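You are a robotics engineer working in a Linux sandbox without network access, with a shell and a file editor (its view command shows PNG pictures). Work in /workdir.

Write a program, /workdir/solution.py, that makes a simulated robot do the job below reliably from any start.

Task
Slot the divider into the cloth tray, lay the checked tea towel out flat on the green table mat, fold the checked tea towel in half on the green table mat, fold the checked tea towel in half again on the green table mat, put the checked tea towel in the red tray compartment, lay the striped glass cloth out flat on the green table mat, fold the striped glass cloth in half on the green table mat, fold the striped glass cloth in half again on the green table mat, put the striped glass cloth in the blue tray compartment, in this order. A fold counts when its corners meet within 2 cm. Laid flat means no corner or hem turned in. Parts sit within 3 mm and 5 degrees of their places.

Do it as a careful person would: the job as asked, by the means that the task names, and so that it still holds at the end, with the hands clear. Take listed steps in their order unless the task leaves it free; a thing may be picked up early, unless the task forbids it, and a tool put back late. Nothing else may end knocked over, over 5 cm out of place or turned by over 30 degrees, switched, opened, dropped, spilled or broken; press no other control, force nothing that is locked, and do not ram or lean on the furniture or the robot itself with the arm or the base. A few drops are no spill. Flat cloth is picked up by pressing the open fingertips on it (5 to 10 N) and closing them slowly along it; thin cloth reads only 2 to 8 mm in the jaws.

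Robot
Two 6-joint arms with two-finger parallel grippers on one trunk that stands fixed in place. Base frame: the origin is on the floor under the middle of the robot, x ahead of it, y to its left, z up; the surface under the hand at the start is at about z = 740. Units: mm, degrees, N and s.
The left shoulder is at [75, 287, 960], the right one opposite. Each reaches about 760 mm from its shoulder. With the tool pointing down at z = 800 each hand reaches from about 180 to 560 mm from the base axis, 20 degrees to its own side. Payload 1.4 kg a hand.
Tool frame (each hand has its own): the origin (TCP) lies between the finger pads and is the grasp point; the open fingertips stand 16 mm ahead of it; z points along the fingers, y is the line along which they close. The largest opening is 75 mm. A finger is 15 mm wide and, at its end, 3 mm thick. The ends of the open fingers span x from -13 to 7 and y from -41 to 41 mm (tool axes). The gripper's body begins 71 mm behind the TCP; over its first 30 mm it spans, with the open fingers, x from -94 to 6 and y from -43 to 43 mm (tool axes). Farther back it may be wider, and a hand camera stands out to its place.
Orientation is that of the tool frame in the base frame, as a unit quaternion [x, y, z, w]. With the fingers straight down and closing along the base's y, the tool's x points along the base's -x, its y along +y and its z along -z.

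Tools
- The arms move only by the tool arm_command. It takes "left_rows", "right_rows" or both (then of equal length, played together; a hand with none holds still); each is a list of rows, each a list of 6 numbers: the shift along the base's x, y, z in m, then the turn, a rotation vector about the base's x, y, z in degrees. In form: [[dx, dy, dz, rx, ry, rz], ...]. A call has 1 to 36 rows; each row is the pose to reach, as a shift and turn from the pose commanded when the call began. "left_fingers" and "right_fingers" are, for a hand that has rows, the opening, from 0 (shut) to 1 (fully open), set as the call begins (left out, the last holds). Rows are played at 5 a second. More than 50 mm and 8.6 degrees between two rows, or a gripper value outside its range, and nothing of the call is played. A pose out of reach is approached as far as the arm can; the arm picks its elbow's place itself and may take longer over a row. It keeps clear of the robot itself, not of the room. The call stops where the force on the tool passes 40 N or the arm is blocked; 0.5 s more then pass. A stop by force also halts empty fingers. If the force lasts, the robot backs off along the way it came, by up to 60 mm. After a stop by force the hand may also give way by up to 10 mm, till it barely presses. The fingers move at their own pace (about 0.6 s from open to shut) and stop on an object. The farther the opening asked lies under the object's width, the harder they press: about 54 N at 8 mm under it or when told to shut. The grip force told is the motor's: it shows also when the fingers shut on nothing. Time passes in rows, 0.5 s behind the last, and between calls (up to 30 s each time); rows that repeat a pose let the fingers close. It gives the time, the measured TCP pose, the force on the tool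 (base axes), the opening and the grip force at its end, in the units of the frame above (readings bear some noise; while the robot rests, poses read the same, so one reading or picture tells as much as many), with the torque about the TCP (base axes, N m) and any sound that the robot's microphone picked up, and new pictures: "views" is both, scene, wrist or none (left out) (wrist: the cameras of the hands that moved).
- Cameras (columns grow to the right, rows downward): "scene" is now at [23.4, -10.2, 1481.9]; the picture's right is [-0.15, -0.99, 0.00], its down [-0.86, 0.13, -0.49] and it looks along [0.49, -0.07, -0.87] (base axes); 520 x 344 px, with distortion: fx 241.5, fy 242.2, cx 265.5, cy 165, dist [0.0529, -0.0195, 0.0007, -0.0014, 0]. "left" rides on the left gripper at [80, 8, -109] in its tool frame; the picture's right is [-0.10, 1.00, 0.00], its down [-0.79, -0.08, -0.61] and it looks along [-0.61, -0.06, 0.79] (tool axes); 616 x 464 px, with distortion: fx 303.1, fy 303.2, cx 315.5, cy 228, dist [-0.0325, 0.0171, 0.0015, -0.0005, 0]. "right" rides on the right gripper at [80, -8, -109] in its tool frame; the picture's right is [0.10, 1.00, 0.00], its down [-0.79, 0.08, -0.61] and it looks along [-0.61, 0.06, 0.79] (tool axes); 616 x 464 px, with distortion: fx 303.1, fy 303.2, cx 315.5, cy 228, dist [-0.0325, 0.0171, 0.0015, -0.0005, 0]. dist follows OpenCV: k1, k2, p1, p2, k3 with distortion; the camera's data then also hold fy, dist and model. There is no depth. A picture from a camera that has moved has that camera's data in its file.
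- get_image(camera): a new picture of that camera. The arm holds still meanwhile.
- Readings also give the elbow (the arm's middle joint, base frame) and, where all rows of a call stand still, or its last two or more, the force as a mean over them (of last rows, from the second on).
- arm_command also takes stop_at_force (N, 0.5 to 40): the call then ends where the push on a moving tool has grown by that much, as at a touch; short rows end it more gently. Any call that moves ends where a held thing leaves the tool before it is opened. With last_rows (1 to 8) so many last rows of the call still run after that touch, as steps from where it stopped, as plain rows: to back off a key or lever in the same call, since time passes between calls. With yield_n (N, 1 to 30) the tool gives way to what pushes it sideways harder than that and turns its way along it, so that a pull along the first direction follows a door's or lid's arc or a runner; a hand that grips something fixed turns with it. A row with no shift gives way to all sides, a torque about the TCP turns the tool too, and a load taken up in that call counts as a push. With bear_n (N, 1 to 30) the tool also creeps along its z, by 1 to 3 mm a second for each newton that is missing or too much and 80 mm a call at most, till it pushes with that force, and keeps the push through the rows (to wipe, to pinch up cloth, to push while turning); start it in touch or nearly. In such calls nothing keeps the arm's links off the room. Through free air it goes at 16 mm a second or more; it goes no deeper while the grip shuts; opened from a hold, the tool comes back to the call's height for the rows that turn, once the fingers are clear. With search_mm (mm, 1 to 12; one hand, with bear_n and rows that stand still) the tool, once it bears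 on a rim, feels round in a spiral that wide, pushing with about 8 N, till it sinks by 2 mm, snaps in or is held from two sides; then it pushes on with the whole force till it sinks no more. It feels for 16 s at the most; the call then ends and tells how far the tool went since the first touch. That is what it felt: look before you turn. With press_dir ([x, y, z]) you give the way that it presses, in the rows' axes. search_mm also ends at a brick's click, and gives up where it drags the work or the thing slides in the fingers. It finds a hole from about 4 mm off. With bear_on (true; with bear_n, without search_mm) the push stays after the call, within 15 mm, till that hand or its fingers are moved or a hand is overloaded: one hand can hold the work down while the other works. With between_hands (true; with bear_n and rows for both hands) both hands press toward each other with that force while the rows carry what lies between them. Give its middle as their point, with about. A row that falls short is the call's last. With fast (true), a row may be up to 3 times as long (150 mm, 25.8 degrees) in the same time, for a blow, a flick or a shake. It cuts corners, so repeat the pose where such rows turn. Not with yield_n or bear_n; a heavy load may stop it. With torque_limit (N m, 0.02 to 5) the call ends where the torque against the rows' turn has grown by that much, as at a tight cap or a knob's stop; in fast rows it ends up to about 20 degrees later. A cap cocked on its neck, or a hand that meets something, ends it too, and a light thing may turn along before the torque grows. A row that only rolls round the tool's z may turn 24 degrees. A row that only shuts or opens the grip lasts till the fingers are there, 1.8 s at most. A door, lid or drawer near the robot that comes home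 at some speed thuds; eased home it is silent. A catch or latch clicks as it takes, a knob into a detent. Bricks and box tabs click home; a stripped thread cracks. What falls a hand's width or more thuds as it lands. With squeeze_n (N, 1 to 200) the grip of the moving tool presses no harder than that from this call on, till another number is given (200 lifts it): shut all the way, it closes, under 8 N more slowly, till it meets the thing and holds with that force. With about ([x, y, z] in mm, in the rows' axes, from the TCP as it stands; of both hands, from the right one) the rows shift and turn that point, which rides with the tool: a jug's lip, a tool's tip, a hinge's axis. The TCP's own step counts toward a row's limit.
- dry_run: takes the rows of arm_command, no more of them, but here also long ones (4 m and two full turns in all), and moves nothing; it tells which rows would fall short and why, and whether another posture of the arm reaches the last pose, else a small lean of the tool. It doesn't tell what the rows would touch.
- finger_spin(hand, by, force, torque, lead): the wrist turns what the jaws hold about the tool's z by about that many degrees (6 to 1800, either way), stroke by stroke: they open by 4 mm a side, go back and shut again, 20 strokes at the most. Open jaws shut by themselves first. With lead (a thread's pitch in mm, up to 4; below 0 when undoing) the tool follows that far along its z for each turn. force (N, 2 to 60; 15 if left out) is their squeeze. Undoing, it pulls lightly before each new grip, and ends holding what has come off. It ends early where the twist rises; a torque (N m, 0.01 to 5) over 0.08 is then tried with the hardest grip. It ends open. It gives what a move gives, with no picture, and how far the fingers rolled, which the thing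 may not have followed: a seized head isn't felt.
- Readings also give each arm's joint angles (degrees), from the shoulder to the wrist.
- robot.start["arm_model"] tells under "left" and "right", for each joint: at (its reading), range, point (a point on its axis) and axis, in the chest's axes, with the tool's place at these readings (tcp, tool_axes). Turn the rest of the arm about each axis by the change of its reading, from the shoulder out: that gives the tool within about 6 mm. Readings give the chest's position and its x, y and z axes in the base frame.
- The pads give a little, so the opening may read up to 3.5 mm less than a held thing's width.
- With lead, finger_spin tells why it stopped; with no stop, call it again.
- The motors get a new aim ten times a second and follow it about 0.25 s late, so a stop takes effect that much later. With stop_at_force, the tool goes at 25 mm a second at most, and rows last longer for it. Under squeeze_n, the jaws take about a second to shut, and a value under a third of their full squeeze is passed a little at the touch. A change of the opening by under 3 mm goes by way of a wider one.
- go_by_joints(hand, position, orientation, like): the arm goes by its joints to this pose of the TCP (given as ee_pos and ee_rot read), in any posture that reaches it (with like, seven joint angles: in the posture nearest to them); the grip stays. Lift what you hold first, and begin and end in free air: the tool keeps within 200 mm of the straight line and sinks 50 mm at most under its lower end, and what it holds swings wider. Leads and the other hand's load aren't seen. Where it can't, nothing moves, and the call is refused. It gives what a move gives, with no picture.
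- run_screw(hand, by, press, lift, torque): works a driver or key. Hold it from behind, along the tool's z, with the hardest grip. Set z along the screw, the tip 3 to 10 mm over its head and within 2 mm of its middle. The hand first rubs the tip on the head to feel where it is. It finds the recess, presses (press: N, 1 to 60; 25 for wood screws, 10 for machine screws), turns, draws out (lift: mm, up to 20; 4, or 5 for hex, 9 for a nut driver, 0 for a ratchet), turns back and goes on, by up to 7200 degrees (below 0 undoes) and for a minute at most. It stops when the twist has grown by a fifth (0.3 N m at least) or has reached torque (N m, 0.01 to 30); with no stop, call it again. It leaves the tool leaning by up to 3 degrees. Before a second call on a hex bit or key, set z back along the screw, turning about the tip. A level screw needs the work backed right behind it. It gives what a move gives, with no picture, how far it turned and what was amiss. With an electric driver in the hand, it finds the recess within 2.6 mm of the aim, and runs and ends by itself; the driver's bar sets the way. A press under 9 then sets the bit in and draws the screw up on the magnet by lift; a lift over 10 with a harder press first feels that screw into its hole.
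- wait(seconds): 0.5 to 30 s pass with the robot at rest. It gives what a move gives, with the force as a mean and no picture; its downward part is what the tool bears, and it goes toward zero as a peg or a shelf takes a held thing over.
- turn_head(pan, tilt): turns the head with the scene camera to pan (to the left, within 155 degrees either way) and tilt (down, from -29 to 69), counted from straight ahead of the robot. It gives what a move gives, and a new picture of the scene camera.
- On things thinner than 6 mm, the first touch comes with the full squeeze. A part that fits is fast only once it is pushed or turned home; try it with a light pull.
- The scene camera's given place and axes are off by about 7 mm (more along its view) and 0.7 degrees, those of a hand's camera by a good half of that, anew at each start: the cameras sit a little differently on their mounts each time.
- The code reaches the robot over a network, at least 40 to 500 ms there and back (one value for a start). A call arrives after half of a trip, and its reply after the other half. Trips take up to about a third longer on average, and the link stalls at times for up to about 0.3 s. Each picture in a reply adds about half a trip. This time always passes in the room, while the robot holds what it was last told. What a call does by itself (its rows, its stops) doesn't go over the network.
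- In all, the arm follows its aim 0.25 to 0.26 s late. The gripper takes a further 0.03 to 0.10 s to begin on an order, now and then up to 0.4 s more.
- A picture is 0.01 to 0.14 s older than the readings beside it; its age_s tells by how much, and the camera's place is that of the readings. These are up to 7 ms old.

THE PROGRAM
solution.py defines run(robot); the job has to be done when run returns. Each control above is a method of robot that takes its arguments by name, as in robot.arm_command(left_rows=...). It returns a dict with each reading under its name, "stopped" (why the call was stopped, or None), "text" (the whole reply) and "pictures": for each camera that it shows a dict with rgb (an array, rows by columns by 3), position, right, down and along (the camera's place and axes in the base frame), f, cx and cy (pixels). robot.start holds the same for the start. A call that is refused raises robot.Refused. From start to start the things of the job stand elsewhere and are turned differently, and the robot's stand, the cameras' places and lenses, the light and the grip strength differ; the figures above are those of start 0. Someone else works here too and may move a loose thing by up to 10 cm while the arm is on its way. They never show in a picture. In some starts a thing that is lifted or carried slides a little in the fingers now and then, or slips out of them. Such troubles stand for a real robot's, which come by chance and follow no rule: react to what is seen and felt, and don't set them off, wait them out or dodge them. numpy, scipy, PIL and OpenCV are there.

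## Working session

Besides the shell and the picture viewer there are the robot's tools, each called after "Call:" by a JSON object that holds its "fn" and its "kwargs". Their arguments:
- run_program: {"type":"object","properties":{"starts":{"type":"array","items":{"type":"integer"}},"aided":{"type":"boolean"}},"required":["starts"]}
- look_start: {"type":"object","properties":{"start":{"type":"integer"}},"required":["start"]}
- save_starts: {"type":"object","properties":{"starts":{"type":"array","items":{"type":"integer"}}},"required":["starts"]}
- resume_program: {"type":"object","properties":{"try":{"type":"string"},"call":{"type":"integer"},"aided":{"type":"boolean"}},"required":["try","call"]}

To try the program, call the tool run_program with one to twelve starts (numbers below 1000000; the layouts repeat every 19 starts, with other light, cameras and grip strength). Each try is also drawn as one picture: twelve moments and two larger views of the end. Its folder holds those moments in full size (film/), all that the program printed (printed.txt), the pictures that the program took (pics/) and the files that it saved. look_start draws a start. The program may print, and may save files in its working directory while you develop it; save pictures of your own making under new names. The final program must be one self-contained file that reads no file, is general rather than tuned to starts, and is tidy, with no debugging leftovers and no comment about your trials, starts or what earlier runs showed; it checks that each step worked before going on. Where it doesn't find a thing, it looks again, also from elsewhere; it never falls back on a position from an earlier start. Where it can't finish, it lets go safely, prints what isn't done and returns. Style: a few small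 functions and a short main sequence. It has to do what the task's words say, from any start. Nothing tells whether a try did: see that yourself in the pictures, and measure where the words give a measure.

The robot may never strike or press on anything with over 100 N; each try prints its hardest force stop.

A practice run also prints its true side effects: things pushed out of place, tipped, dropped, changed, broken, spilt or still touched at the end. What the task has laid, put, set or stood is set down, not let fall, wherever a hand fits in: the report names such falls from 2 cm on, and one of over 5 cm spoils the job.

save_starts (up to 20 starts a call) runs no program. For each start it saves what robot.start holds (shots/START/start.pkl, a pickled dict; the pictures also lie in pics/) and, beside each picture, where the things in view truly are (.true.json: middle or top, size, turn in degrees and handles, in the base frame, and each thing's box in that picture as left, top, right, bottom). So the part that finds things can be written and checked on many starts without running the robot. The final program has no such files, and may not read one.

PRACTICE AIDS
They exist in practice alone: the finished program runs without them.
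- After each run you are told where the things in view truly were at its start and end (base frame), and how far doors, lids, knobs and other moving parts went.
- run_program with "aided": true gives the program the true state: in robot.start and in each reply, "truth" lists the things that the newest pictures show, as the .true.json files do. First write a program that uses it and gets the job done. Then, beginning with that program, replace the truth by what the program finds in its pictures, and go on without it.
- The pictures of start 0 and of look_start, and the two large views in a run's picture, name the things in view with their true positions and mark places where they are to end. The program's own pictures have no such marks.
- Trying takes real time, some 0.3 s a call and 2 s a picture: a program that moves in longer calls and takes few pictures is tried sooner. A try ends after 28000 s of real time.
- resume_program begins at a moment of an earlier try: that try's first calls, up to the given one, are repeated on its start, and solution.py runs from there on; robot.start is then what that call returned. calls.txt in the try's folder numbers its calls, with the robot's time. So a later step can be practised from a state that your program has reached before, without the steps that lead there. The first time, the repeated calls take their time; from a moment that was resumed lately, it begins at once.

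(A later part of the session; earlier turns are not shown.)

```bash
cd /workdir; cat dev/p4_fold.py dev/p5_job.py; cat dev/exp.py dev/e45.py dev/e44.py
```

```text
# ---------------------------------------------------------------- handling cloth

FAR, NEAR = [1, 0], [2, 3]                          # pairs of corners, the left one first


def tip(xy, height, axes, push=0.0):
    """A pose given by its fingertips and their height over the mat."""
    return at(xy, MAT_Z + height) - axes @ TIP, axes, push


def stance(arm, xy, yaw=None, lean=0):
    """The most upright axes, from that lean on, with both fingertips level that reach a spot on the table."""
    for tried in range(lean, 48, 3):
        axes = facing(arm.bearing(xy) if yaw is None else yaw, tried)
        if arm.reaches(*tip(xy, 0, axes)[:2]):
            return axes
    raise Mishap("a spot on the cloth is out of reach")


def touch(rig, spots, opening, push):
    """Sets the open fingertips of {arm: (xy, axes)} on the cloth."""
    rig.move({arm: [tip(xy, 75, axes), tip(xy, 25, axes)] for arm, (xy, axes) in spots.items()},
             fingers=dict.fromkeys(spots, opening), squeeze_n=200)
    rig.move({arm: [tip(xy, 8, axes)] for arm, (xy, axes) in spots.items()}, speed=50, hold=1)
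    aims = {arm: xy + (arm.aim[0] - arm.pose[0])[:2] for arm, (xy, _) in spots.items()}
    rig.move({arm: [tip(aims[arm], 2, axes, push)] for arm, (_, axes) in spots.items()}, speed=50, hold=1)


def holding(arms):
    return all(arm.width > 0.45 for arm in arms)


def check_hold(arms):
    if not holding(arms):
        raise Mishap("the fingers hold no cloth")


def pinch(rig, spots, opening=50):
    """Bunches the cloth between the fingers."""
    for push in (7, 10):
        touch(rig, spots, opening, push)
        rig.grip(dict.fromkeys(spots, 0), squeeze=6, rows=6)
        rig.grip(dict.fromkeys(spots, 0), squeeze=50)
        spots = {arm: spot for arm, spot in spots.items() if arm.width < 1}
        if not spots:
            return
        rig.grip(dict.fromkeys(spots, opening))
    raise Mishap("the fingers catch too little cloth")


def sweep_off(rig, arms, way):
    """Eases the fingers open and draws them off a fold, upwards and along `way`."""
    poses = {arm: arm.aim for arm in arms}
    for ahead, height, opening, speed in ((6, 0, 18, 30), (36, 22, 18, 60), (42, 60, 45, 100)):
        rig.move({arm: [(place + at(ahead * way, height), axes)] for arm, (place, axes) in poses.items()},
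                 speed=speed, hold=int(height == 0), fingers=dict.fromkeys(arms, opening))


def unpinch(rig, spots, opening, ways):
    """Presses the pinches of {arm: (xy, axes)} down and opens them out along their ways."""
    rig.move({arm: [tip(xy, 1, axes, 5)] for arm, (xy, axes) in spots.items()}, speed=50, hold=1)
    rig.move({arm: [tip(xy + ways[arm], 1, axes, 5)] for arm, (xy, axes) in spots.items()},
             speed=120, hold=3, fingers=dict.fromkeys(spots, opening), squeeze_n=200)


def inset(corners, k, depth):
    return corners[k] + depth * (unit(corners[(k + 1) % 4] - corners[k]) + unit(corners[k - 1] - corners[k]))


def fetch(rig, corners, goal, lift):
    """Draws the cloth towards the goal by its leading corner, lifted or under the fingertips, along its diagonal at the last."""
    k = ((goal - goal.mean(0)) @ (goal.mean(0) - corners.mean(0))).argmax()
    start, end = inset(corners, k, 22 if lift else 16), inset(goal, k, 20 if lift else 10)
    bend = np.array([start[0], end[1] + np.clip(start[1] - end[1], *np.multiply([-0.8, 0.8], abs(end[0] - start[0])))])
    way = np.vstack([np.linspace(start, bend, 5), np.linspace(bend, end, 7)[1:]])
    arm = rig.left if np.linalg.norm(start - rig.right.points[0, :2]) > 590 else rig.right
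    way = [xy for xy in way if np.linalg.norm(xy - arm.points[0, :2]) < 620] or [start]
    axes = stance(arm, start)
    if not lift:
        touch(rig, {arm: (start, axes)}, 8, 5)
        rig.move({arm: [tip(xy, 0, axes, 5) for xy in way]}, speed=110, hold=1)
        rig.move({arm: [raised(arm.pose, 40)]}, speed=100)
        return
    pinch(rig, {arm: (start, axes)})
    rig.move({arm: [tip(start, 20, axes)] + [tip(xy, 25, axes) for xy in way] + [tip(way[-1], 4, axes)]}, speed=150, hold=1)
    rig.grip({arm: 40})


def stroke(rig, ways, push=4):
    """Slides the cloth under the fingertips, {arm: (from, to)}."""
    axes = {arm: stance(arm, max(way, key=lambda xy: np.linalg.norm(xy - arm.points[0, :2])), arm.bearing(way[0]))
            for arm, way in ways.items()}
    touch(rig, {arm: (way[0], axes[arm]) for arm, way in ways.items()}, 8, push)
    rig.move({arm: [tip(way[1], 0, axes[arm], push)] for arm, way in ways.items()}, speed=70, hold=1)
    rig.move({arm: [raised(arm.pose, 40)] for arm in ways}, speed=100)


def smooth(rig, corners, goal, firmly):
    """Strokes the two corners that are the most amiss to their places, and a little outwards; firmly, those of a short side."""
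    amiss, short = goal - corners, sides_of(goal) - sides_of(corners)
    need = np.linalg.norm(amiss, axis=1) + (amiss * (goal - goal.mean(0))).sum(1) / 250
    pair, push, spread = max((NEAR, FAR, [1, 3], [2, 0]), key=lambda pair: need[pair].sum()), 4, 7
    if firmly and short.max() > 12:
        pair, push, spread = (FAR, [1, 2], NEAR, [3, 0])[short.argmax()], 7, 12
    stroke(rig, {arm: (inset(corners, k, 12), inset(goal, k, 11) + unit(amiss[k]) * min(4, np.linalg.norm(amiss[k]) / 2)
                       + spread * unit(goal[k] - goal[other])) for arm, k, other in zip(rig.arms, pair, pair[::-1])}, push)


def hang(rig, corners, goal, pair):
    """Lifts the cloth clear by two neighbouring corners and trails it down flat; by the far ones, in over the table's edge."""
    ahead, depth = unit(goal[0] - goal[3]), np.linalg.norm(goal[0] - goal[3]) - 20
    way, spots, ends = ahead if pair == FAR else -ahead, {}, {}
    for arm, k, other in zip(rig.arms, pair, pair[::-1]):
        along = unit(corners[other] - corners[k])
        inward = left_of(along) * np.sign(left_of(along) @ (corners.mean(0) - corners[k]))
        spots[arm] = (xy := corners[k] + 38 * along + 24 * inward), stance(arm, xy, wrap(heading(inward), 180), 12)
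        ends[arm] = goal[k] - 51 * arm.sign * left_of(ahead) - 20 * way

    def carry(*steps, **options):
        rig.move({arm: [tip(xy - back * way, height, turn(at(-arm.sign * ahead, 0) * min(15, height // 15)) @ facing(heading(ahead), lean))
                        for back, height, lean in steps] for arm, xy in ends.items()}, **options)
        check_hold(ends)

    pinch(rig, spots, 40)
    rig.move({arm: [raised(arm.aim, 60)] for arm in ends}, speed=100)
    if pair == FAR:
        carry((0.6 * depth, depth + 40, 20), speed=170)
        carry((depth + 80, depth + 50, 12), (depth + 80, depth - 65, 12), (0.4 * depth, 50, 45), (50, 25, 45), (8, 10, 45), speed=150)
    else:
        carry((0.5 * depth, depth + 40, 12), speed=170)
        carry((depth + 30, depth + 30, 12), (depth, depth - 15, 12), (0.4 * depth, 50, 12), (50, 25, 0), (8, 10, 0), speed=150)
    axes = facing(heading(ahead), 45 if pair == FAR else 0)
    unpinch(rig, {arm: (xy, axes) for arm, xy in ends.items()}, 48, {arm: 22 * arm.sign * left_of(ahead) + 4 * way for arm in ends})
    rig.move({arm: [raised(arm.pose, 25), raised(arm.pose, 70)] for arm in ends}, speed=100, fingers=dict.fromkeys(ends, 60))


def slide(rig, start, end):
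    """Slides the folded cloth over the mat under the right hand's spread fingertips, from one (xy, yaw) to another."""
    arm = rig.right
    axes = stance(arm, max(start[0], end[0], key=lambda xy: np.linalg.norm(xy - arm.points[0, :2])), end[1])
    touch(rig, {arm: (start[0], turn([0, 0, start[1] - end[1]]) @ axes)}, 70, 4)
    rig.move({arm: [tip(end[0] + 5 * unit(end[0] - start[0]), 2, axes, 4)]}, speed=65, hold=1)
    rig.move({arm: [raised(arm.pose, 50)]}, speed=100)


def turn_round(rig, corners):
    """Turns the cloth a quarter turn to the left, by the mat's near edge, under one fingertip of each hand."""
    start, angle, ways = corners.mean(0), rig.mat_yaw + 90 - yaw_of(corners), {}
    middle = rig.mat[NEAR].mean(0) + (sides_of(corners).max() / 2 + 18) * towards(rig.mat_yaw) + 12 * towards(rig.mat_yaw + 90)
    for arm, k in zip(rig.arms, (1, 3)):
        spoke, ways[arm] = (corners[k] - start) * 0.7, []
        for share in np.linspace(0, 1.03, 7):
            xy = start + (middle - start) * min(1, 2 * share) + turn([0, 0, angle * share])[:2, :2] @ spoke
            ways[arm].append((xy, arm.leaned(at(xy, MAT_Z + 16), facing(angle * (share - 0.5) - 25 * arm.sign))))
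    touch(rig, {arm: way[0] for arm, way in ways.items()}, 8, 4)
    rig.move({arm: [tip(xy, 0, axes, 4) for xy, axes in way[1:]] for arm, way in ways.items()}, speed=70, hold=1)
    rig.move({arm: [raised(arm.pose, 40)] for arm in ways}, speed=100)


def inwards(arm, yaw, roll, slope=44, swing=0):
    """Axes that point at the other hand and down; from roll 0 to 180 the camera goes from the far to the near side."""
    return facing(yaw - arm.sign * (90 - swing), 90 - slope) @ turn([0, 0, -arm.sign * (roll - 90)])


def lower_tip(xy, height, axes, opening=0):
    """A pose given by the tip of its lower finger."""
    return tip(xy, height, axes)[0] + axes[:, 1] * np.sign(axes[2, 1]) * opening / 2, axes


def scoop(rig, spots):
    """Brings a finger of each hand up under the corners that jut over the table's edge, at {arm: xy}, and grips all layers."""
    yaw, grips = rig.edge[1], {}

    def pose(arm, ahead, aside, height, opening, roll):
        xy = spots[arm] + ahead * towards(yaw) + arm.sign * aside * towards(yaw + 90)
        poses = [lower_tip(xy, height, inwards(arm, yaw, grips[arm][0] + roll, swing=grips[arm][1] + more), opening) for more in range(0, 20, 2)]
        return next((tried for tried in poses if arm.reaches(*tried)), poses[-1])

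    def go(*steps, **options):
        rig.move({arm: [pose(arm, *step) for step in steps] for arm in spots}, fingers=dict.fromkeys(spots, steps[-1][3]), **options)
        DBG.scooped(rig, spots)  #DBG

    for arm in spots:
        for grips[arm] in ((40, 0), (46, 0), (52, -5), (58, -12)):
            if rig.can_follow(arm, [pose(arm, 30, 55, 100, 62, 30), pose(arm, -12, 40, -10, 62, 0), pose(arm, -8, 0, -10, 52, 0)]):
                break
        DBG.say("GRIP", arm.side, grips[arm])  #DBG
    go((30, 55, 100, 72, 30), (-8, 44, 10, 72, 6), squeeze_n=200, hold=1)
    go((-7, 38, -27, 72, 0), (-4, 4, -27, 72, 0), speed=50)
    go((-4, 2, -14, 62, 0), speed=40)
    go((-3, 0, -2, 52, 0), speed=40)
    go((-2, 0, 4, 30, 14), hold=1)
    go((-1, 0, 6, 0, 28), hold=3, squeeze_n=50)
    go((30, 0, 60, 0, 35), speed=80, hold=1)
    DBG.say("SCOOP", [a.width for a in spots])  #DBG


def corner_seen(view, guess, ahead, outward):
    """The cloth's corner on the mat that lies within 5 cm of the guess, or None."""
    plan = Plan(view, step=0.7, box=(guess[0] - 50, guess[0] + 50, guess[1] - 35, guess[1] + 35))
    mask = blobs(ndi.binary_opening(~is_green(plan.rgb) & plan.seen, iterations=2), 400)
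    mask &= (plan.places - guess) @ outward > -25
    places = plan.places[mask]
    corner = places[(places @ (ahead + 1.5 * outward)).argmax()] if len(places) else None
    DBG.corner(plan, mask, guess, corner)  #DBG
    return corner if corner is not None and (np.abs(corner - guess) < [45, 30]).all() else None


def fold(rig, shape, size):
    """Takes the cloth's near corners at the table's edge and turns them over on to the far ones; where one slips, lays them back."""
    (point, yaw), along = rig.edge, towards(yaw_of(shape.corners))
    drag, top = max(0.0, size[0] - 300), 0.39 * size[0]         # a long cloth is drawn nearer, within reach
    starts, grips, targets = {}, {}, dict(zip(rig.arms, shape.corners[FAR] - drag * along))
    for arm, side, depth in zip(rig.arms, shape.span(point + 10 * towards(yaw), point + 10 * towards(yaw) + towards(yaw - 90)), (24, 22)):
        starts[arm] = side - 10 * towards(yaw) - arm.sign * depth * towards(yaw + 90)
        jut = np.linalg.norm(shape.span(starts[arm], starts[arm] + along)[0] - starts[arm])
        grips[arm] = (jut + 1) * along + arm.sign * depth * left_of(along)
        DBG.say("JUT", jut, starts[arm], targets[arm])  #DBG

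    def carry(*steps, opening=0, **options):
        stop = rig.play({arm: [lower_tip(xy + (targets[arm] - grips[arm] - xy) * share + arm.sign * out * left_of(along), height,
                                         inwards(arm, heading(along), roll, slope), opening) for share, out, height, roll, slope in steps]
                         for arm, xy in starts.items()}, fingers=dict.fromkeys(starts, opening), **options)
        return not stop and holding(starts)

    def release(share, roll):
        carry((share, 0, 11, roll, 36), opening=18, speed=60, squeeze_n=200)
        carry(*[(share, out, height, roll, 36) for out, height in ((0, 11), (18, 10), (38, 10), (50, 50))], opening=36, speed=60)

    scoop(rig, starts)
    if not (holding(starts) and carry((0.12, 0, top + 0.7 * drag, 80, 42) if drag else (0.25, 0, 0.8 * top, 80, 42), (0.5, 0, top, 110, 42),
                                      (0.74, 0, 0.6 * top, 150, 40), (0.78, 0, 50, 165, 36), speed=90, hold=2)):
        carry((0.15, 0, 70, 80, 42), (0.08, 0, 11, 60, 36), speed=90)
        release(0.08, 60)
        raise Mishap("a corner has slipped")
    for arm in starts:
        corner = corner_seen(rig.look(arm), targets[arm], along, arm.sign * left_of(along))
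        DBG.say("CORNER", None if corner is None else corner - targets[arm], arm.pose[0] - arm.aim[0])  #DBG
        targets[arm] = targets[arm] if corner is None else corner
    carry((0.97, 0, 28, 168, 36), (1, 0, 11, 172, 36), speed=70, hold=1)
    DBG.landed(rig)  #DBG
    release(1, 172)


def take_edge(rig, edge, outward, axes, opening):
    """Pinches up a folded edge between a finger on the mat and one on the cloth; gives the spot that is held."""
    arm, spot = rig.right, edge - (opening - 14) * outward

    def tilted(width):
        return turn(min(10, np.degrees(3.2 / width)) * at(left_of(outward), 0)) @ axes

    touch(rig, {arm: (spot + opening / 2 * outward, tilted(opening))}, opening, 7)
    for width in np.arange(opening - 8, 9, -8):         # the finger on the cloth stays put, so that the layers do not roll
        rig.play({arm: [tip(spot + (width / 2 - 4) * outward, 2, tilted(width), 7)]}, hold=1, fingers={arm: width}, squeeze_n=200)
    rig.grip({arm: 0}, squeeze=50)
    rig.move({arm: [tip(spot + 4 * outward, 20, axes)]}, speed=90)
    return spot + 4 * outward


def draw_in(rig, shape, place, yaw, opening, least):
    """Takes the folded cloth by its right edge, at least so thick, and draws it over the tray's wall to its place."""
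    arm, way, outward = rig.right, towards(yaw - 90), towards(yaw_of(shape.corners) - 90)
    back, edge = shape.span(shape.middle, shape.middle + outward)
    end = place + way * (np.linalg.norm(edge - back) / 2 - opening + 29)
    axes = stance(arm, end, yaw)
    first = stance(arm, edge, yaw_of(shape.corners), round(np.degrees(np.arccos(-axes[2, 2]))))
    start = take_edge(rig, edge + 2 * outward, outward, first, opening)
    DBG.say("EDGE", arm.width)  #DBG
    DBG.img("edge", rig.look(arm).rgb[60:260, 175:455])  #DBG
    if arm.width < least:
        rig.move({arm: [tip(start + 6 * outward, 8, first)]}, speed=60)
        sweep_off(rig, [arm], outward)
        raise Mishap("the fingers catch only some of the layers")
    rig.move({arm: [tip(start + 45 * outward, 85, axes), tip(end - 130 * way, 85, axes)]}, speed=90)
    check_hold([arm])
    rig.move({arm: [tip(end - 30 * way, 60, axes), tip(end, 30, axes), tip(end, 14, axes)]}, speed=90, hold=1)
    rig.grip({arm: 22})
    rig.move({arm: [tip(end + 24 * way, 16, axes), tip(end + 26 * way, 75, axes)]}, speed=60)
# ---------------------------------------------------------------- the job

def see(rig, colour, wide=False):
    """The outline of the cloth of that colour, with the hands out of the way."""
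    def finder(view):
        plan = Plan(view)
        mask = cloth_mask(plan, rig.mat, colour)
        DBG.top(view, "top", res=1.6, box=(250, 740, -290, 330))  #DBG
        return None if mask is None else Shape(plan, mask, rig.mat)

    rig.park(wide=wide)
    return search(rig, finder, colour + " cloth", rig.left)


def let_go(rig):
    """Sets down on the mat what the fingers hold, and opens them."""
    tips = {arm: arm.aim[0] + arm.aim[1] @ TIP for arm in rig.arms if 0.45 < arm.width < 15}
    if tips and max(place[2] for place in tips.values()) > MAT_Z + 15:
        middle = np.mean(list(tips.values()), 0)
        shift = np.clip(middle[:2], rig.mat_centre - [60, 60], rig.mat_centre + [-20, 60]) - middle[:2]
        rig.play({arm: [tip(place[:2] + shift / 2, max(place[2] - MAT_Z, 90), facing(0, 12)), tip(place[:2] + shift, 12, facing(0, 24))]
                  for arm, place in tips.items()}, speed=120, hold=1)
    rig.grip(dict.fromkeys(rig.arms, 40))


def attempt(rig, step, *arguments):
    done = succeeds(step, rig, *arguments)
    if not done:
        let_go(rig)
    return done


def lay_flat(rig, colour, size):
    """Works on the cloth till it lies flat by the mat's near edge; gives its outline."""
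    goal = rectangle(rig.mat[NEAR].mean(0) + (size[0] / 2 + 30) * towards(rig.mat_yaw), rig.mat_yaw, size)
    pairs, faults = [FAR, NEAR], []
    for step in range(28):
        shape = see(rig, colour, wide=step == 0)
        corners, short = shape.fit(size)
        placed = np.linalg.norm(corners - goal, axis=1).max() < 20 and within(rig.mat, corners, 4).all()
        fault = max(short.max(), (np.tile(size[::-1], 2) - sides_of(shape.corners)).max())
        DBG.say("flat?", colour, f"on {shape.on_mat:.2f} area {shape.area / np.prod(size):.2f}", short.max(1), sides_of(shape.corners), (corners - goal).mean(0), yaw_of(corners), placed)  #DBG
        if placed and fault < 9 + min(len(faults), 6):
            return shape
        if shape.on_mat < 0.5:
            attempt(rig, fetch, shape.corners, goal + [0.18 * (goal.mean(0) - shape.middle)[0], size[1] / 3 - 90], size[1] > 300 or step > 0)
        elif size[0] != size[1] and shape.matches(size[::-1], 30):
            attempt(rig, turn_round, shape.corners)
        elif len(faults) < 4 or len(faults) < 9 and (fault < 20 or fault < faults[-2] - 8):
            faults.append(fault)
            attempt(rig, smooth, shape.corners, corners if placed else goal, len(faults) > 2)
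        else:
            attempt(rig, hang, shape.corners, goal, pairs[0])
            pairs, faults = pairs[::-1], []
    raise Trouble("it would not lie flat")


def jut_out(rig, colour, shape):
    """Slides the cloth till its near hem juts a little over the table's edge."""
    point, yaw = rig.edge
    ahead, aside, wide = towards(yaw), towards(yaw + 90), sides_of(shape.corners)[2] > 240
    point = point + (28 if wide else 5) * aside
    for _ in range(5):
        lie = yaw_of(shape.corners)
        hem = np.array([shape.span(xy := inset(shape.corners, k, 25), xy + towards(lie))[0] for k in NEAR])
        juts, lie = (point - hem) @ ahead, (lie + heading(hem[1] - hem[0]) + 90) / 2
        DBG.say("JUTS", juts, lie, hem.mean(0))  #DBG
        if np.abs(juts - 22).max() < 5 and abs((hem.mean(0) - point) @ aside) < 12:
            return
        if wide:
            reach = np.linalg.norm(hem[0] - hem[1]) / 2 + 3
            ways = {arm: (xy + 50 * towards(lie), point + 23 * ahead + arm.sign * reach * aside) for arm, xy in zip(rig.arms, hem)}
            stroke(rig, {arm: (start, end + 7 * unit(end - start)) for arm, (start, end) in ways.items()})
        else:
            slide(rig, (hem.mean(0) + 70 * towards(lie), lie), (point + 43 * ahead, yaw))
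        shape.follow(see(rig, colour), rig.mat)


def fold_in_half(rig, colour, shape, size):
    """Folds the cloth, which measures `size` ahead and across, so as to halve its long side; gives its new outline and size."""
    long, short = max(size), min(size)
    for _ in range(3):
        if size[1] > size[0]:
            attempt(rig, turn_round, shape.corners)
            shape = see(rig, colour)
            DBG.turned(rig, colour, shape, size[::-1])  #DBG
        if shape.matches((long, short), 25) and attempt(rig, jut_out, colour, shape) and attempt(rig, fold, shape, (long, short)):
            shape = see(rig, colour)
            DBG.folded(rig, colour, shape, (long / 2, short))  #DBG
            if shape.matches((long / 2, short), 22):
                return shape, (long / 2, short)
        size = (long, short) if long <= 300 else size
        shape = lay_flat(rig, colour, size)
    raise Trouble("it would not fold")


def overhang(view, place, yaw, colour):
    """Where the cloth lies out over its compartment's walls, or None."""
    plan = Plan(view, RIM_Z, box=(place[0] - 160, place[0] + 160, place[1] - 130, place[1] + 300))
    outside = blobs(dyed(plan.rgb, colour, 1.6) & ~within(rectangle(place, yaw, FLOOR_SIZE), plan.places, -10), 15)
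    DBG.say("OVER", outside.sum() * 4)  #DBG
    DBG.img("over", np.where(outside[..., None], [0, 255, 255], plan.rgb).astype(np.uint8)[::-1, ::-1])  #DBG
    return plan.places[outside].mean(0) if outside.sum() * plan.step ** 2 > 400 else None


def put_away(rig, colour, shape, free):
    """Brings the folded cloth level with its compartment and draws it in."""
    rig.park(wide=True)
    tray = search(rig, lambda view: spot_tray(view, rig.mat_yaw, free), "tray", rig.right)
    place, yaw = (tray[0] + tray[1][:, 0] * FLOOR_AT[colour])[:2], heading(tray[1][:, 0])
    for opening, least in ((56, 2.6), (64, 2.6), (64, 0.5)):
        if abs((shape.middle - place) @ towards(yaw)) > 25 or (shape.middle - place) @ towards(yaw + 90) < 270:
            attempt(rig, slide, (shape.corners.mean(0), yaw_of(shape.corners)), (place + 300 * towards(yaw + 90), yaw))
            shape = see(rig, colour)
        if attempt(rig, draw_in, shape, place, yaw, opening, least):
            break
        shape = see(rig, colour)
    else:
        raise Trouble("it cannot be taken up")
    DBG.over(rig, place, "put")  #DBG
    for _ in range(4):
        rig.park(wide=True)
        rest = overhang(rig.look(), place, yaw, colour)
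        if rest is None:
            return
        attempt(rig, stroke, {rig.right: (place + 50 * unit(rest - place), place + 10 * unit(rest - place))})
    raise Trouble("it is not all in its compartment")


def run(robot):
    robot = DBG.wrap(robot)  #DBG
    rig, left_to_do = Rig(robot), ["the divider", "the checked tea towel", "the striped glass cloth"]
    try:
        rig.park(wide=True)
        find_mat(rig)
        for arm in rig.arms:
            calibrate(rig, arm)
            rig.park(wide=True)
        find_edge(rig)
        rig.park(wide=True)
        DBG.mark(rig, "cal")  #DBG
        slot_divider(rig)
        left_to_do.pop(0)
        for size, free in (((300, 400), ("red", "blue")), ((280, 280), ("blue",))):
            colour = free[0]
            shape = lay_flat(rig, colour, size)
            DBG.mark(rig, "flat" + colour)  #DBG
            shape, size = fold_in_half(rig, colour, shape, size)
            shape, size = fold_in_half(rig, colour, shape, size)
            put_away(rig, colour, shape, free)
            left_to_do.pop(0)
    except Trouble as trouble:
        let_go(rig)
        print(f"Not done: {', '.join(left_to_do)} ({trouble}).")
        DBG.say("TROUBLE", trouble)  #DBG
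    rig.park(wide=True)
import dbg
SIZES={'red':(300,400),'blue':(280,280)}
def cu_pose(arm,xy,d,lo=-20):
    for lean in range(lo,60,4):
        ax=facing(arm.bearing(xy),lean); cam=ax@arm.mount[1]
        place=at(xy,MAT_Z)-cam@unit([0,-0.26,1])*d-ax@arm.mount[0]
        if arm.reaches(place,ax): break
    return place,ax
def over(rig,xy,name,arm=None,r=135,d=340,res=1.):
    arm=arm or rig.right
    rig.play({arm:[raised(arm.aim,40),cu_pose(arm,xy,d)]},hold=2,fingers={arm:75},speed=240)
    rx,ry=np.broadcast_to(r,2)
    DBG.top(rig.look(arm),name,res=res,z=745,box=(int(xy[0])-rx,int(xy[0])+rx,int(xy[1])-ry,int(xy[1])+ry))
def begin(robot):
    rig=Rig(DBG.wrap(robot)); DBG.watch=''
    rig.park(wide=True); find_mat(rig)
    for a in rig.arms: calibrate(rig,a); rig.park(wide=True)
    DBG.mark(rig,'cal'); return rig
def guarded(f):
    def g(robot):
        try: f(robot)
        except Exception:
            import traceback; DBG.say('CRASH',traceback.format_exc()[-900:])
    return g
def crop(rig,name,box=(170,50,380,230)):
    v=rig.look(); DBG.img(name,cv2.resize(v.rgb[box[1]:box[3],box[0]:box[2]],None,fx=1.6,fy=1.6,interpolation=cv2.INTER_CUBIC))
def report(name,shape,size):
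    c,short=shape.fit(size); out=(np.abs((shape.border-c.mean(0))@np.array([towards(yaw_of(c)),towards(yaw_of(c)+90)]).T)-np.divide(size,2)).max(0)
    DBG.say('FOLD',name,f'area {shape.area/np.prod(size):.2f}',short.max(1),'out',out,sides_of(shape.corners),c.mean(0),yaw_of(c)); return c
def both(rig,name):
    DBG.img(name,np.hstack([rig.look(a).rgb[0:400,130:500] for a in rig.arms]))
def corner_cu(rig,xy,name,L=None):
    L=L or rig.left; rig.play({L:[raised(L.aim,40),cu_pose(L,xy,200,10)]},hold=2,fingers={L:75},speed=240)
    DBG.top(rig.look(L),name,res=.5,z=744,box=(int(xy[0])-45,int(xy[0])+35,int(xy[1])-40,int(xy[1])+40))
def all3(rig,name):
    ims=[rig.look(a).rgb for a in rig.arms]; v=rig.look(); h=cv2.resize(v.rgb[30:250,130:380],None,fx=464/220,fy=464/220,interpolation=cv2.INTER_CUBIC)
    DBG.img(name,np.hstack(ims+[h[:464]]))
def folded(rig,colour,shape,size):
    n='half' if size[1]>240 else 'quarter'
    q=report(n,shape,size)
    if n=='half':
        over(rig,q.mean(0),'half',rig.left,(125,175),420,1.2); corner_cu(rig,q[1],'hcl'); rig.park(); corner_cu(rig,q[0],'hcr',rig.right)
    else: over(rig,q.mean(0),'quarter'); rig.park(); corner_cu(rig,q[1],'corner')
    rig.park(); DBG.mark(rig,n+colour)
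def turned(rig,colour,shape,size):
    n='turned' if size[1]>240 else 'hturned'; report(n,shape,size); DBG.top(rig.look(),n,res=1.6,box=(280,740,-230,200)); DBG.mark(rig,n+colour)
def corner(plan,mask,guess,c):
    im=plan.rgb.copy(); im[mask^ndi.binary_erosion(mask)]=(0,255,255)
    for p,col in ((guess,(0,0,0)),(c,(255,255,0))):
        if p is not None: cv2.drawMarker(im,tuple(int(v) for v in ((p-plan.origin)/plan.step)[::-1]),col,0,7)
    DBG.img('target',im[::-1,::-1])
DBG.turned=turned; DBG.corner=corner; DBG.spoke=.7; DBG.o=[6,0]
def back(robot):
    import glob,pickle
    def cost(f):
        st=pickle.load(open(f,'rb'))
        return abs(st['t']*.984-robot.start['t'])/3+sum(np.abs(a['reading'][0]-robot.start[a['side']+'_ee_pos']).sum() for a in st['arms'])
    f=min(glob.glob('/workdir/runs/04[7-9]*/m_*.pkl')+glob.glob('/workdir/runs/0[5-9]*/m_*.pkl')+glob.glob('/workdir/runs/1*/m_*.pkl'),key=cost)
    run,name=f.split('/')[-2],f.split('/')[-1][2:-4]
    rig=DBG.resume(robot,globals(),run,name); DBG.say('FROM',run,name,cost(f)); print(run,name); DBG.watch=''; return rig,name
def fresh(rig,robot):
    for a in rig.arms: a.read(robot.start); a.told,a.aim,a.push,a.adrift=a.reading,a.pose,0.,True
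DBG.folded=folded; DBG.over=over; DBG.both=both; DBG.all3=all3; DBG.watch=''; DBG.crop=crop
DBG.sc=[]; DBG.pics=(1,3,6)
def scooped(rig,spots):
    k=len(DBG.sc); DBG.sc.append(np.vstack([rig.look(x).rgb[70:270,205:425] for x in spots]) if k in DBG.pics else None)
    out=[]
    for x in spots:
        p,ax=x.pose; t=p+ax@TIP-ax[:,1]*np.sign(ax[2,1])*x.width/2; out.append(np.r_[t[:2]-spots[x],t[2]-741,x.width])
    DBG.say('SP',*out)
    if k==6: DBG.img('scoop',np.hstack([i for i in DBG.sc if i is not None])); DBG.sc=[]
def landed(rig):
    DBG.say('LAND',*[f'{x.pose[0]-x.aim[0]} {x.width}' for x in rig.arms])
    DBG.img('landed',np.hstack([rig.look(x).rgb[70:270,205:425] for x in rig.arms]))
DBG.scooped=scooped; DBG.landed=landed
exec(open('/workdir/dev/exp.py').read())
run=guarded(run)
exec(open('/workdir/dev/exp.py').read())
@guarded
def run(robot):
    rig,name=back(robot); colour=name[-3:].replace('lue','blue'); size=SIZES[colour]; fresh(rig,robot)
    rig.park()
    if getattr(rig,'edge',None) is None: find_edge(rig)
    shape=see(rig,colour)
    if name.startswith('turned'): size=size[::-1]
    fold_both(rig,colour,shape,size)
```

```bash
cd /workdir; cat dev/sheet.py; cat dev/lg.sh; cat dev/last.sh; cat dev/dbg.py; python3 dev/sheet.py 084 turned:0:1; for d in runs/084*; do echo $d $(grep -m1 "FOLD turned" $d/log.txt); done
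```

```text
import cv2,glob,numpy as np,re,sys
# sheet.py RUN  name[:scale[:crop]] ... : one column per start, rows = (name x cloth)
run=sys.argv[1]; cols=[]
ds=sorted(glob.glob(f'/workdir/runs/{run}_*'))
def tag(d):
    m=re.search(r'TAG (\S+)',open(d+'/log.txt').read()); return m[1] if m else ''
ds.sort(key=tag)
for d in ds:
    col=[]
    for spec in sys.argv[2:]:
        name,k,sc,*crop=spec.split(':'); fs=sorted(glob.glob(d+f'/x_*_{name}.png')); k=int(k)
        if not -len(fs)<=k<len(fs): col.append(None); continue
        a=cv2.imread(fs[k])
        if crop: x0,y0,x1,y1=map(int,crop[0].split(',')); a=a[y0:y1,x0:x1]
        col.append(cv2.resize(a,None,fx=float(sc),fy=float(sc),interpolation=cv2.INTER_AREA if float(sc)<1 else cv2.INTER_CUBIC))
    if any(c is not None for c in col): cols.append((d,col))
H=[max([c[i].shape[0] for _,c in cols if c[i] is not None]+[1]) for i in range(len(cols[0][1]))]; W=max(i.shape[1] for _,c in cols for i in c if i is not None)
out=[]
for d,c in cols:
    im=np.vstack([np.zeros((h,W,3),np.uint8) if i is None else np.pad(i,((0,h-i.shape[0]),(0,W-i.shape[1]),(0,0))) for i,h in zip(c,H)])
    cv2.putText(im,d.split('start')[-1]+' '+tag(d),(2,12),0,.45,(0,255,255),1); out.append(im)
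per=max(1,2000//W); per=-(-len(out)//-(-len(out)//per))
while len(out)%per: out.append(out[0]*0)
cv2.imwrite('/workdir/v.png',np.vstack([np.hstack(out[i:i+per]) for i in range(0,len(out),per)]))
#!/bin/bash
# lg.sh RUN [regex]
for d in $(ls -d /workdir/runs/$1_*); do echo "== ${d##*/}"; grep -hE "${2:-flat\?|FOLD|MISHAP|CRASH|TROUBLE|VARI}" $d/log.txt | sed -E 's/\.[0-9]?([] ])/\1/g; s/  */ /g; s/\[ /[/g; s/ \]/]/g' | cut -c1-140; done
#!/bin/bash
r=$(ls -d /workdir/runs/* | tail -1); grep -vE "  \. |FROM|resume|TEDGE|${X:-\] SP |MARK}" $r/log.txt | cut -c1-170 | tail -${T:-30}; rm -f /workdir/v.png; python3 /workdir/dev/grid.py '' "$@"
import pickle, sys, os, time, cv2, numpy as np
np.set_printoptions(precision=1,suppress=True,linewidth=200)
class Proxy:
    def __init__(s,robot,d): s._r=robot; s._d=d; s.start=robot.start; s.Refused=robot.Refused
    def __getattr__(s,n):
        f=getattr(s._r,n)
        def g(**k):
            s._d.n+=1
            r=f(**k)
            if 't' in r: s._d.t=r['t']
            if r.get('truth'): s._d.truth.update({t['name']:t for t in r['truth']})
            return r
        return g
class Dbg:
    def __init__(s): s.n=0; s.t=0; s.truth={}; s.f=None; s.t0=time.time(); s.k=0
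    def wrap(s,robot):
        s.f=open('log.txt','w'); s.truth.update({t['name']:t for t in robot.start.get('truth',[])}); return Proxy(robot,s)
    def say(s,*a):
        print(f'[{s.n} {s.t:.0f}s]',*[np.round(x,2) if isinstance(x,float) else x for x in a],file=s.f or sys.stdout,flush=True)
    def keep(s,name,o):
        if s.f: pickle.dump(o,open(f'k_{name}.pkl','wb'))
    def img(s,name,rgb):
        if s.f: cv2.imwrite(f'x_{s.n:03d}_{name}.png',np.ascontiguousarray(rgb[...,::-1]))
        else: s.last=rgb
    def moved(s,rig,arms,reply):
        k=2
        while sys._getframe(k).f_code.co_name in('move','carry','go','<lambda>'): k+=1
        who=sys._getframe(k).f_code.co_name
        if who in('grip','park','jump'): who=sys._getframe(k+1).f_code.co_name+'.'+who
        s.say('  .',who,*[f"|{a.side[0]} {a.pose[0]} e{a.pose[0]-a.aim[0]} Fz{a.force[2]:.0f} w{a.width} t{np.degrees(a.pose[1][2,1]):.1f}" for a in arms],reply['stopped'] or '')
        extra=[l for l in reply['text'].split('\n') if not l.startswith(('left_','right_','chest','head','t:','stops so')) and 'joints allow' not in l]
        if extra: s.say('    !',extra)
    def view(s,rig,name,view):
        if not s.f: return
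        pickle.dump(dict(view.__dict__,truth=dict(s.truth),mat=rig.mat),open(f'v_{s.n:03d}_{name}.pkl','wb')); s.img(name,view.rgb)
        c=[f"{n[:7]} {np.array(t['corners']).astype(int).tolist()} top {t['top_z']}" for n,t in s.truth.items() if 'corners' in t and n[:7] in getattr(s,'watch','checked striped')]
        if c: s.say('  pic',name,*c)
    def gaps(s,dye):
        t=s.truth.get({'red':'checked tea towel','blue':'striped glass cloth'}[dye])
        if not t: return ''
        c=np.array(t['corners'])[:,:2]; d=np.linalg.norm(c[:,None]-c,axis=2)
        pr=min((((0,1),(2,3)),((0,3),(1,2))),key=lambda p:d[p[0]]+d[p[1]])
        return f"TRUE pairs {[(c[a]-c[b]).astype(int).tolist() for a,b in pr]} all {d.max():.0f} top {t['top_z']} c {c.astype(int).tolist()}"
    def box(s,view,rays,corners):
        im=np.ascontiguousarray(view.rgb.copy())
        for i in range(8):
            for j in (1,2,4):
                if not i&j: cv2.polylines(im,[np.round(view.pixels(np.linspace(corners[i],corners[i+j],12))*16).astype(np.int32)],False,(0,255,255),1,cv2.LINE_8,4)
        for u,v in view.pixels(view.place+100*rays@view.axes.T).round().astype(int): im[v%im.shape[0],u%im.shape[1]]=(255,0,255)
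        s.img('box',im)
    def mark(s,rig,name,**more):
        rig.take(rig.robot.wait(seconds=.5))
        st=dict(arms=[dict(a.__dict__) for a in rig.arms],rig={k:v for k,v in rig.__dict__.items() if k not in('robot','arms','left','right')},n=s.n,more=more,t=s.t)
        pickle.dump(st,open(f'm_{name}.pkl','wb')); s.say('MARK',name,'call',s.n,f'real {time.time()-s.t0:.0f}')
    def resume(s,robot,G,run,name):
        st=pickle.load(open(f'/workdir/runs/{run}/m_{name}.pkl','rb'))
        rig=G['Rig'].__new__(G['Rig']); rig.robot=s.wrap(robot); rig.__dict__.update(st['rig']); s.n=st['n']; s.t=st['t']
        s.say('resume',robot.start.get('t'),st['t'],robot.start.get('left_ee_pos'),st['arms'][0]['reading'][0],robot.start.get('right_ee_pos'),st['arms'][1]['reading'][0])
        rig.arms=tuple(G['Arm'].__new__(G['Arm']) for _ in range(2))
        for a,d in zip(rig.arms,st['arms']): a.push=0.; a.adrift=False; a.__dict__.update(d)
        rig.left,rig.right=rig.arms; s.more=st['more']
        return rig
DBG=Dbg()
def topview(view,z=741,res=1.5,box=(250,880,-300,450)):
    X,Y=np.meshgrid(np.arange(box[1],box[0],-res),np.arange(box[3],box[2],-res),indexing='ij')
    uv=view.pixels(np.c_[X.ravel(),Y.ravel(),np.full(X.size,z)]).reshape(*X.shape,2).astype(np.float32)
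    im=cv2.remap(view.rgb,uv[...,0],uv[...,1],cv2.INTER_CUBIC)
    for x in range(300,box[1],100):
        for y in range(-600,box[3],100):
            u,v=int((box[3]-y)/res),int((box[1]-x)/res); cv2.drawMarker(im,(u,v),(0,0,0),0,5)
    return im
Dbg.top=lambda s,view,name='top',**k: s.img(name,topview(view,**k))
Dbg.shot=lambda s,rig,arm=None: rig.look(arm)
def variant(n,tag):
    for k in range(1000):
        try: os.close(os.open(f'/workdir/dev/lock/{tag}_{k}',os.O_CREAT|os.O_EXCL)); return k%n
        except FileExistsError: pass
Dbg.variant=lambda s,n,tag: variant(n,tag)
Dbg.hook=lambda s,*a: None

def wtops(s,rig,name,c,rx=190,ry=150,res=1.):
    ims=[]
    for a in rig.arms:
        v=rig.look(a); im=topview(v,z=743,res=res,box=(int(c[0])-rx,int(c[0])+rx,int(c[1])-ry,int(c[1])+ry))
        for b in rig.arms:
            p=b.pose[0]+b.pose[1]@np.array([7,0,16.]); cv2.drawMarker(im,(int((int(c[1])+ry-p[1])/res),int((int(c[0])+rx-p[0])/res)),(255,255,0),1,9)
        ims.append(im)
    s.img(name,np.hstack(ims))
Dbg.wtops=wtops
Dbg.o=[1,1,0,0]; Dbg.yaw1=-10
runs/084_start190 [150 317s] FOLD turned area 0.94 [33.4 33.4 4.9 22. ] out [5.6 7.1] [245.4 402. 308.5 402.5] [516.5 -21.6] -2.77
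runs/084_start191 [119 239s] FOLD turned area 0.95 [28.3 28.3 2.3 22. ] out [6.8 5.9] [248.4 402.5 307.9 406.6] [521.2 -36.4] -4.46
runs/084_start193 [119 254s] FOLD turned area 0.95 [32.2 32.2 4.5 19.3] out [6. 5.9] [248.1 401.5 305.6 403.4] [525. -22.5] -2.71
runs/084_start195 [112 209s] FOLD turned area 0.98 [16.5 16.5 4.6 16.3] out [11.1 5.8] [272.9 405.9 306.7 408.5] [521.1 -24.6] -2.43
runs/084_start197 [126 234s] FOLD turned area 1.01 [14.1 12.2 2.7 14.1] out [11.9 7.5] [276.5 406.6 306.6 406.4] [516.8 -27. ] -2.66
runs/084_start199 [140 235s] FOLD turned area 0.97 [17.4 17.4 5.8 15.9] out [8.1 5.6] [273.1 408.2 307.6 397.5] [519.2 -13.2] -1.82
runs/084_start201 [112 192s] FOLD turned area 0.99 [15.9 13.9 3.8 15.9] out [11.9 6.2] [274.1 402.1 307.1 394. ] [524.9 -32.8] -2.7
runs/084_start203 [112 202s] FOLD turned area 1.02 [6. 6. 4.8 4.7] out [11.8 6.1] [302.2 407.2 302.3 397.5] [509.7 -23.7] -1.58
runs/084_start204 [160 300s] FOLD turned area 1.03 [5.4 5.4 2.4 4.7] out [9.5 9.1] [305.3 395.6 308.2 406. ] [518.6 -30.6] -1.08
runs/084_start206 [156 292s] FOLD turned area 0.96 [19.9 19.9 3.9 17.8] out [6.9 6.8] [266.3 405.8 307.7 394. ] [505.5 -31.4] -2.71
runs/084_start207 [153 279s] FOLD turned area 1.01 [9.3 9.3 3.6 7.7] out [9.3 7. ] [301.7 398.7 307. 401.1] [514.8 -26.5] -1.7
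runs/084_start208 [135 274s] FOLD turned area 0.90 [47.2 47.2 10.5 32.8] out [4.4 5.8] [224.1 411.6 307.9 394.2] [518. -21.2] -14.07
```

View /workdir/v.png

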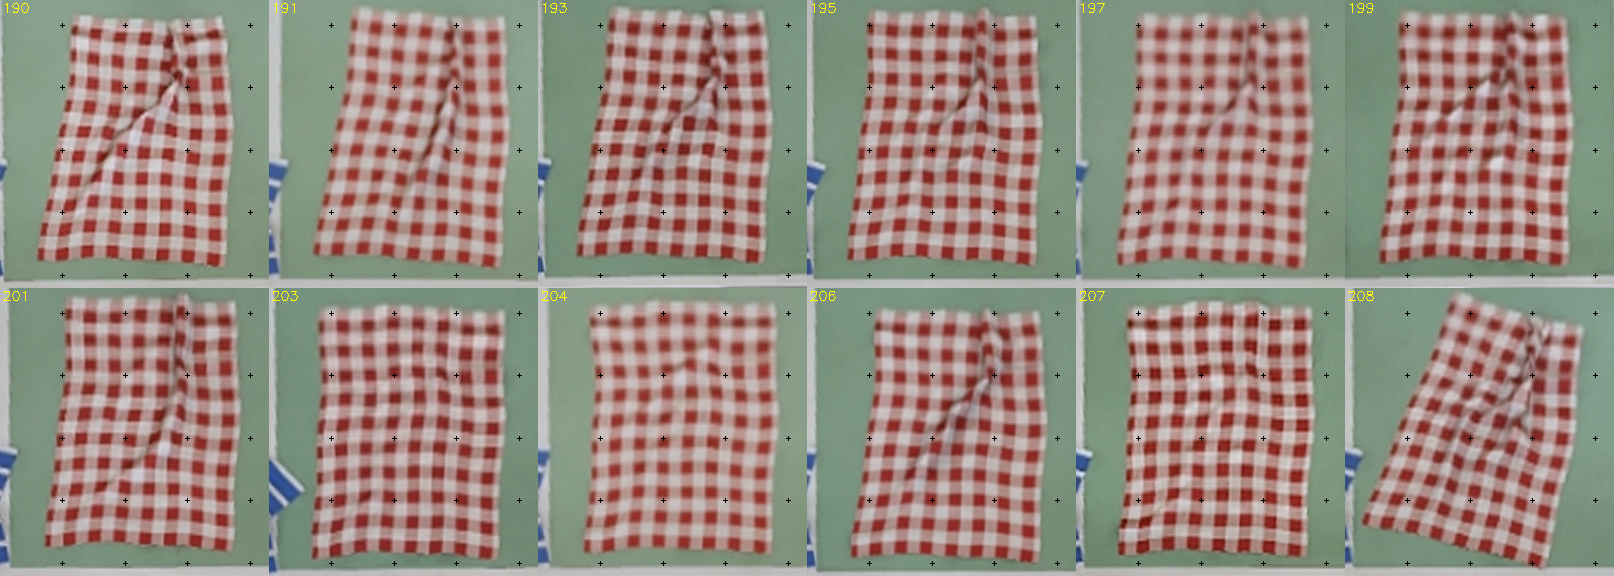

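```bash
cd /workdir; python3 dev/sheet.py 084 quarter:0:0.8 corner:0:1.3 put:0:0.8 quarter:1:0.8 corner:1:1.3 put:1:0.8; python3 -c "
import cv2; print(cv2.imread('v.png').shape)"
```

```text
(1280, 1944, 3)
```

View /workdir/v.png

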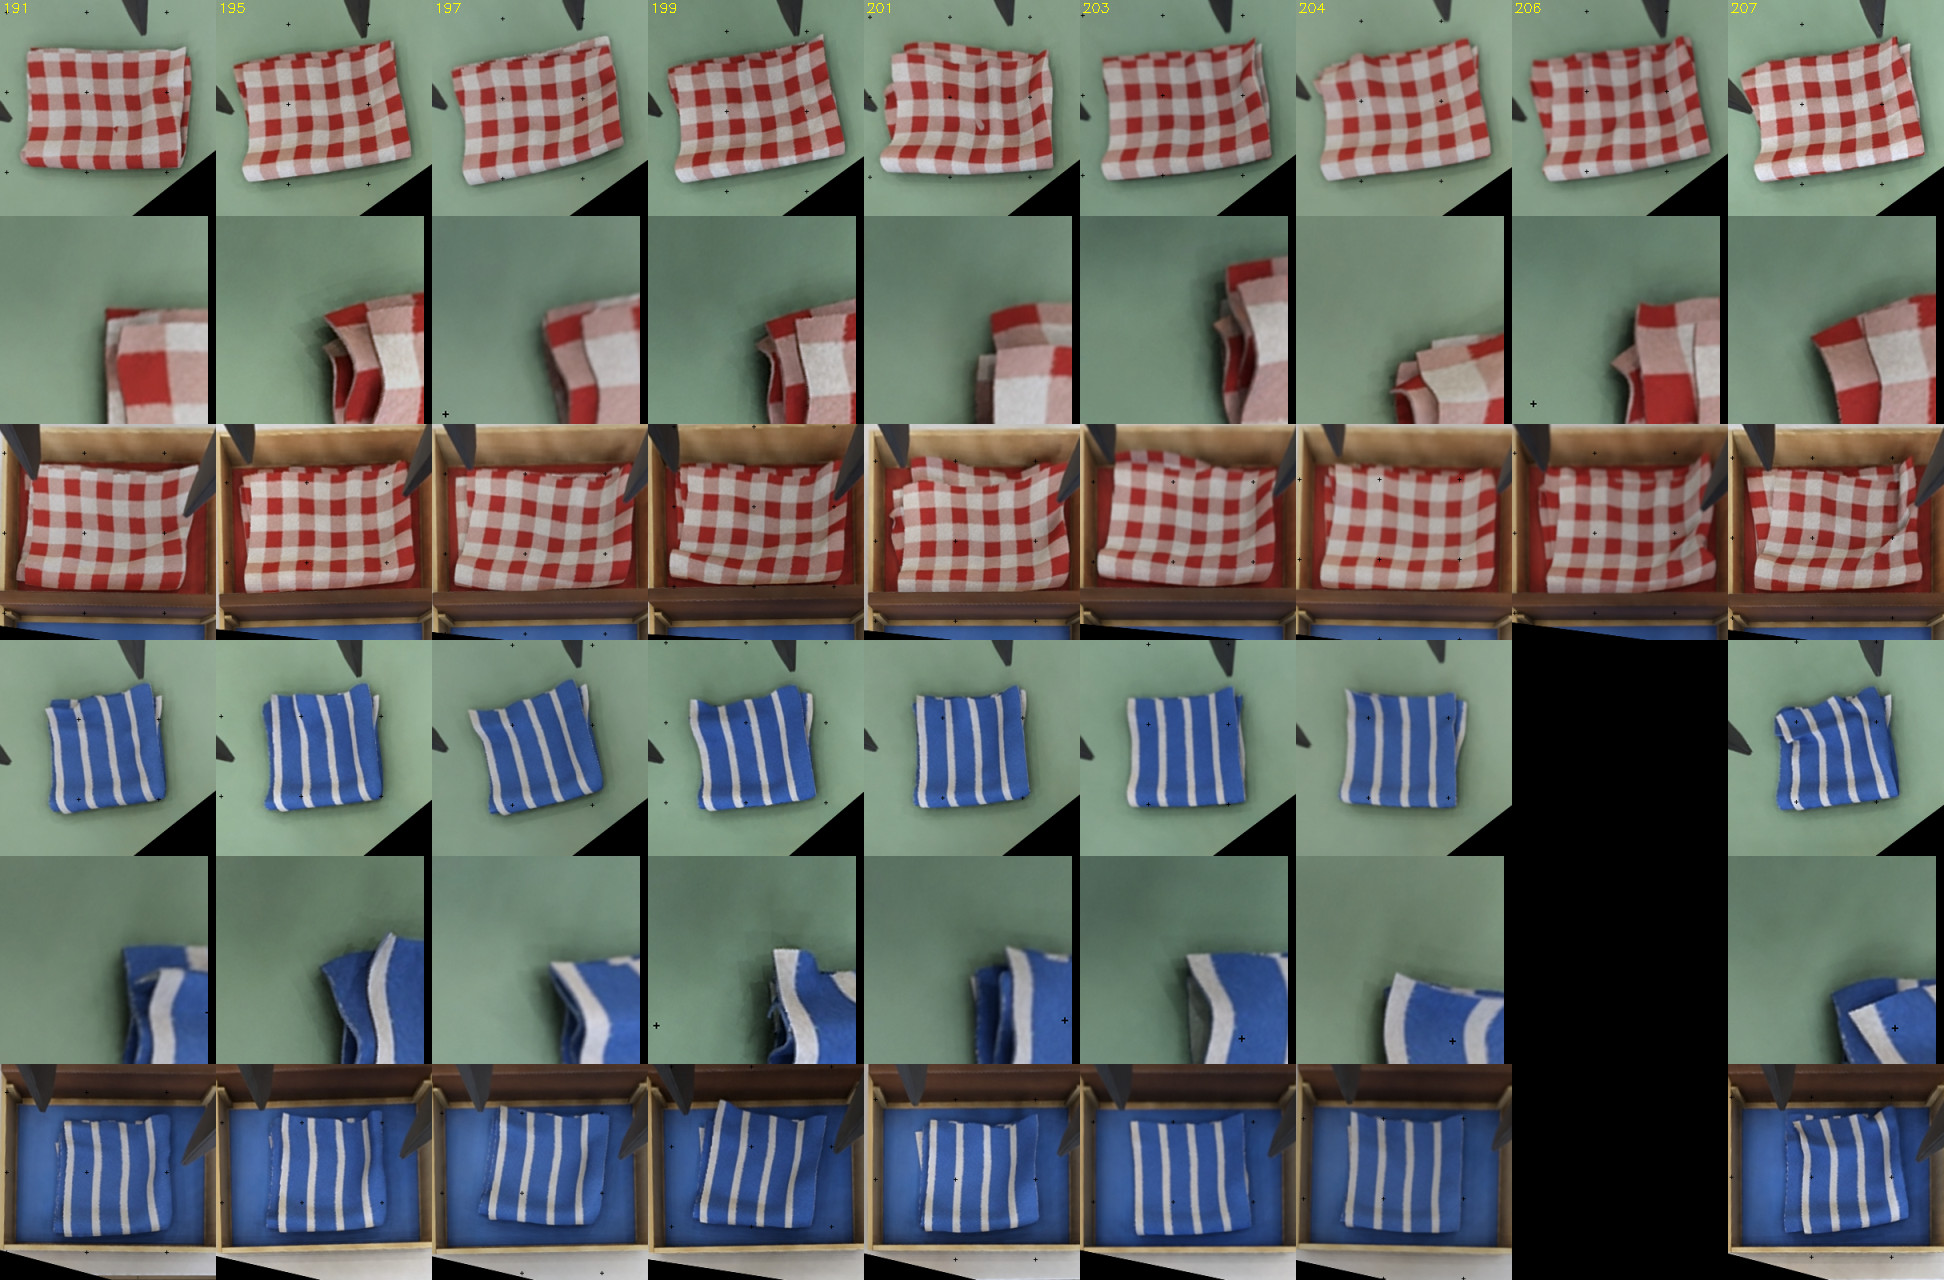

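```bash
cd /workdir; python3 dev/sheet.py 084 half:0:0.72 hcl:0:1.3 hcr:0:1.3 half:1:0.72 hcl:1:1.3 hcr:1:1.3; for d in runs/084*; do echo ${d##*start} $(grep -E "\] (JUT |CORNER)" $d/log.txt | awk '{ if ($3=="JUT") printf "J%.0f ", $4; else printf "" }'); done
```

```text
190
191 J17 J24 J21 J23 J17 J21 J25 J20
193
195 J21 J24 J23 J21 J18 J25 J30 J26
197 J18 J22 J24 J20 J19 J23 J24 J20
199 J24 J23 J22 J19 J20 J26 J24 J20
201 J19 J21 J22 J20 J23 J25 J21 J20
203 J23 J19 J20 J26 J23 J20 J20 J18
204 J19 J19 J22 J19 J23 J23 J24 J20
206 J23 J20 J22 J17
207 J19 J20 J20 J18 J18 J24 J32 J27
208
```

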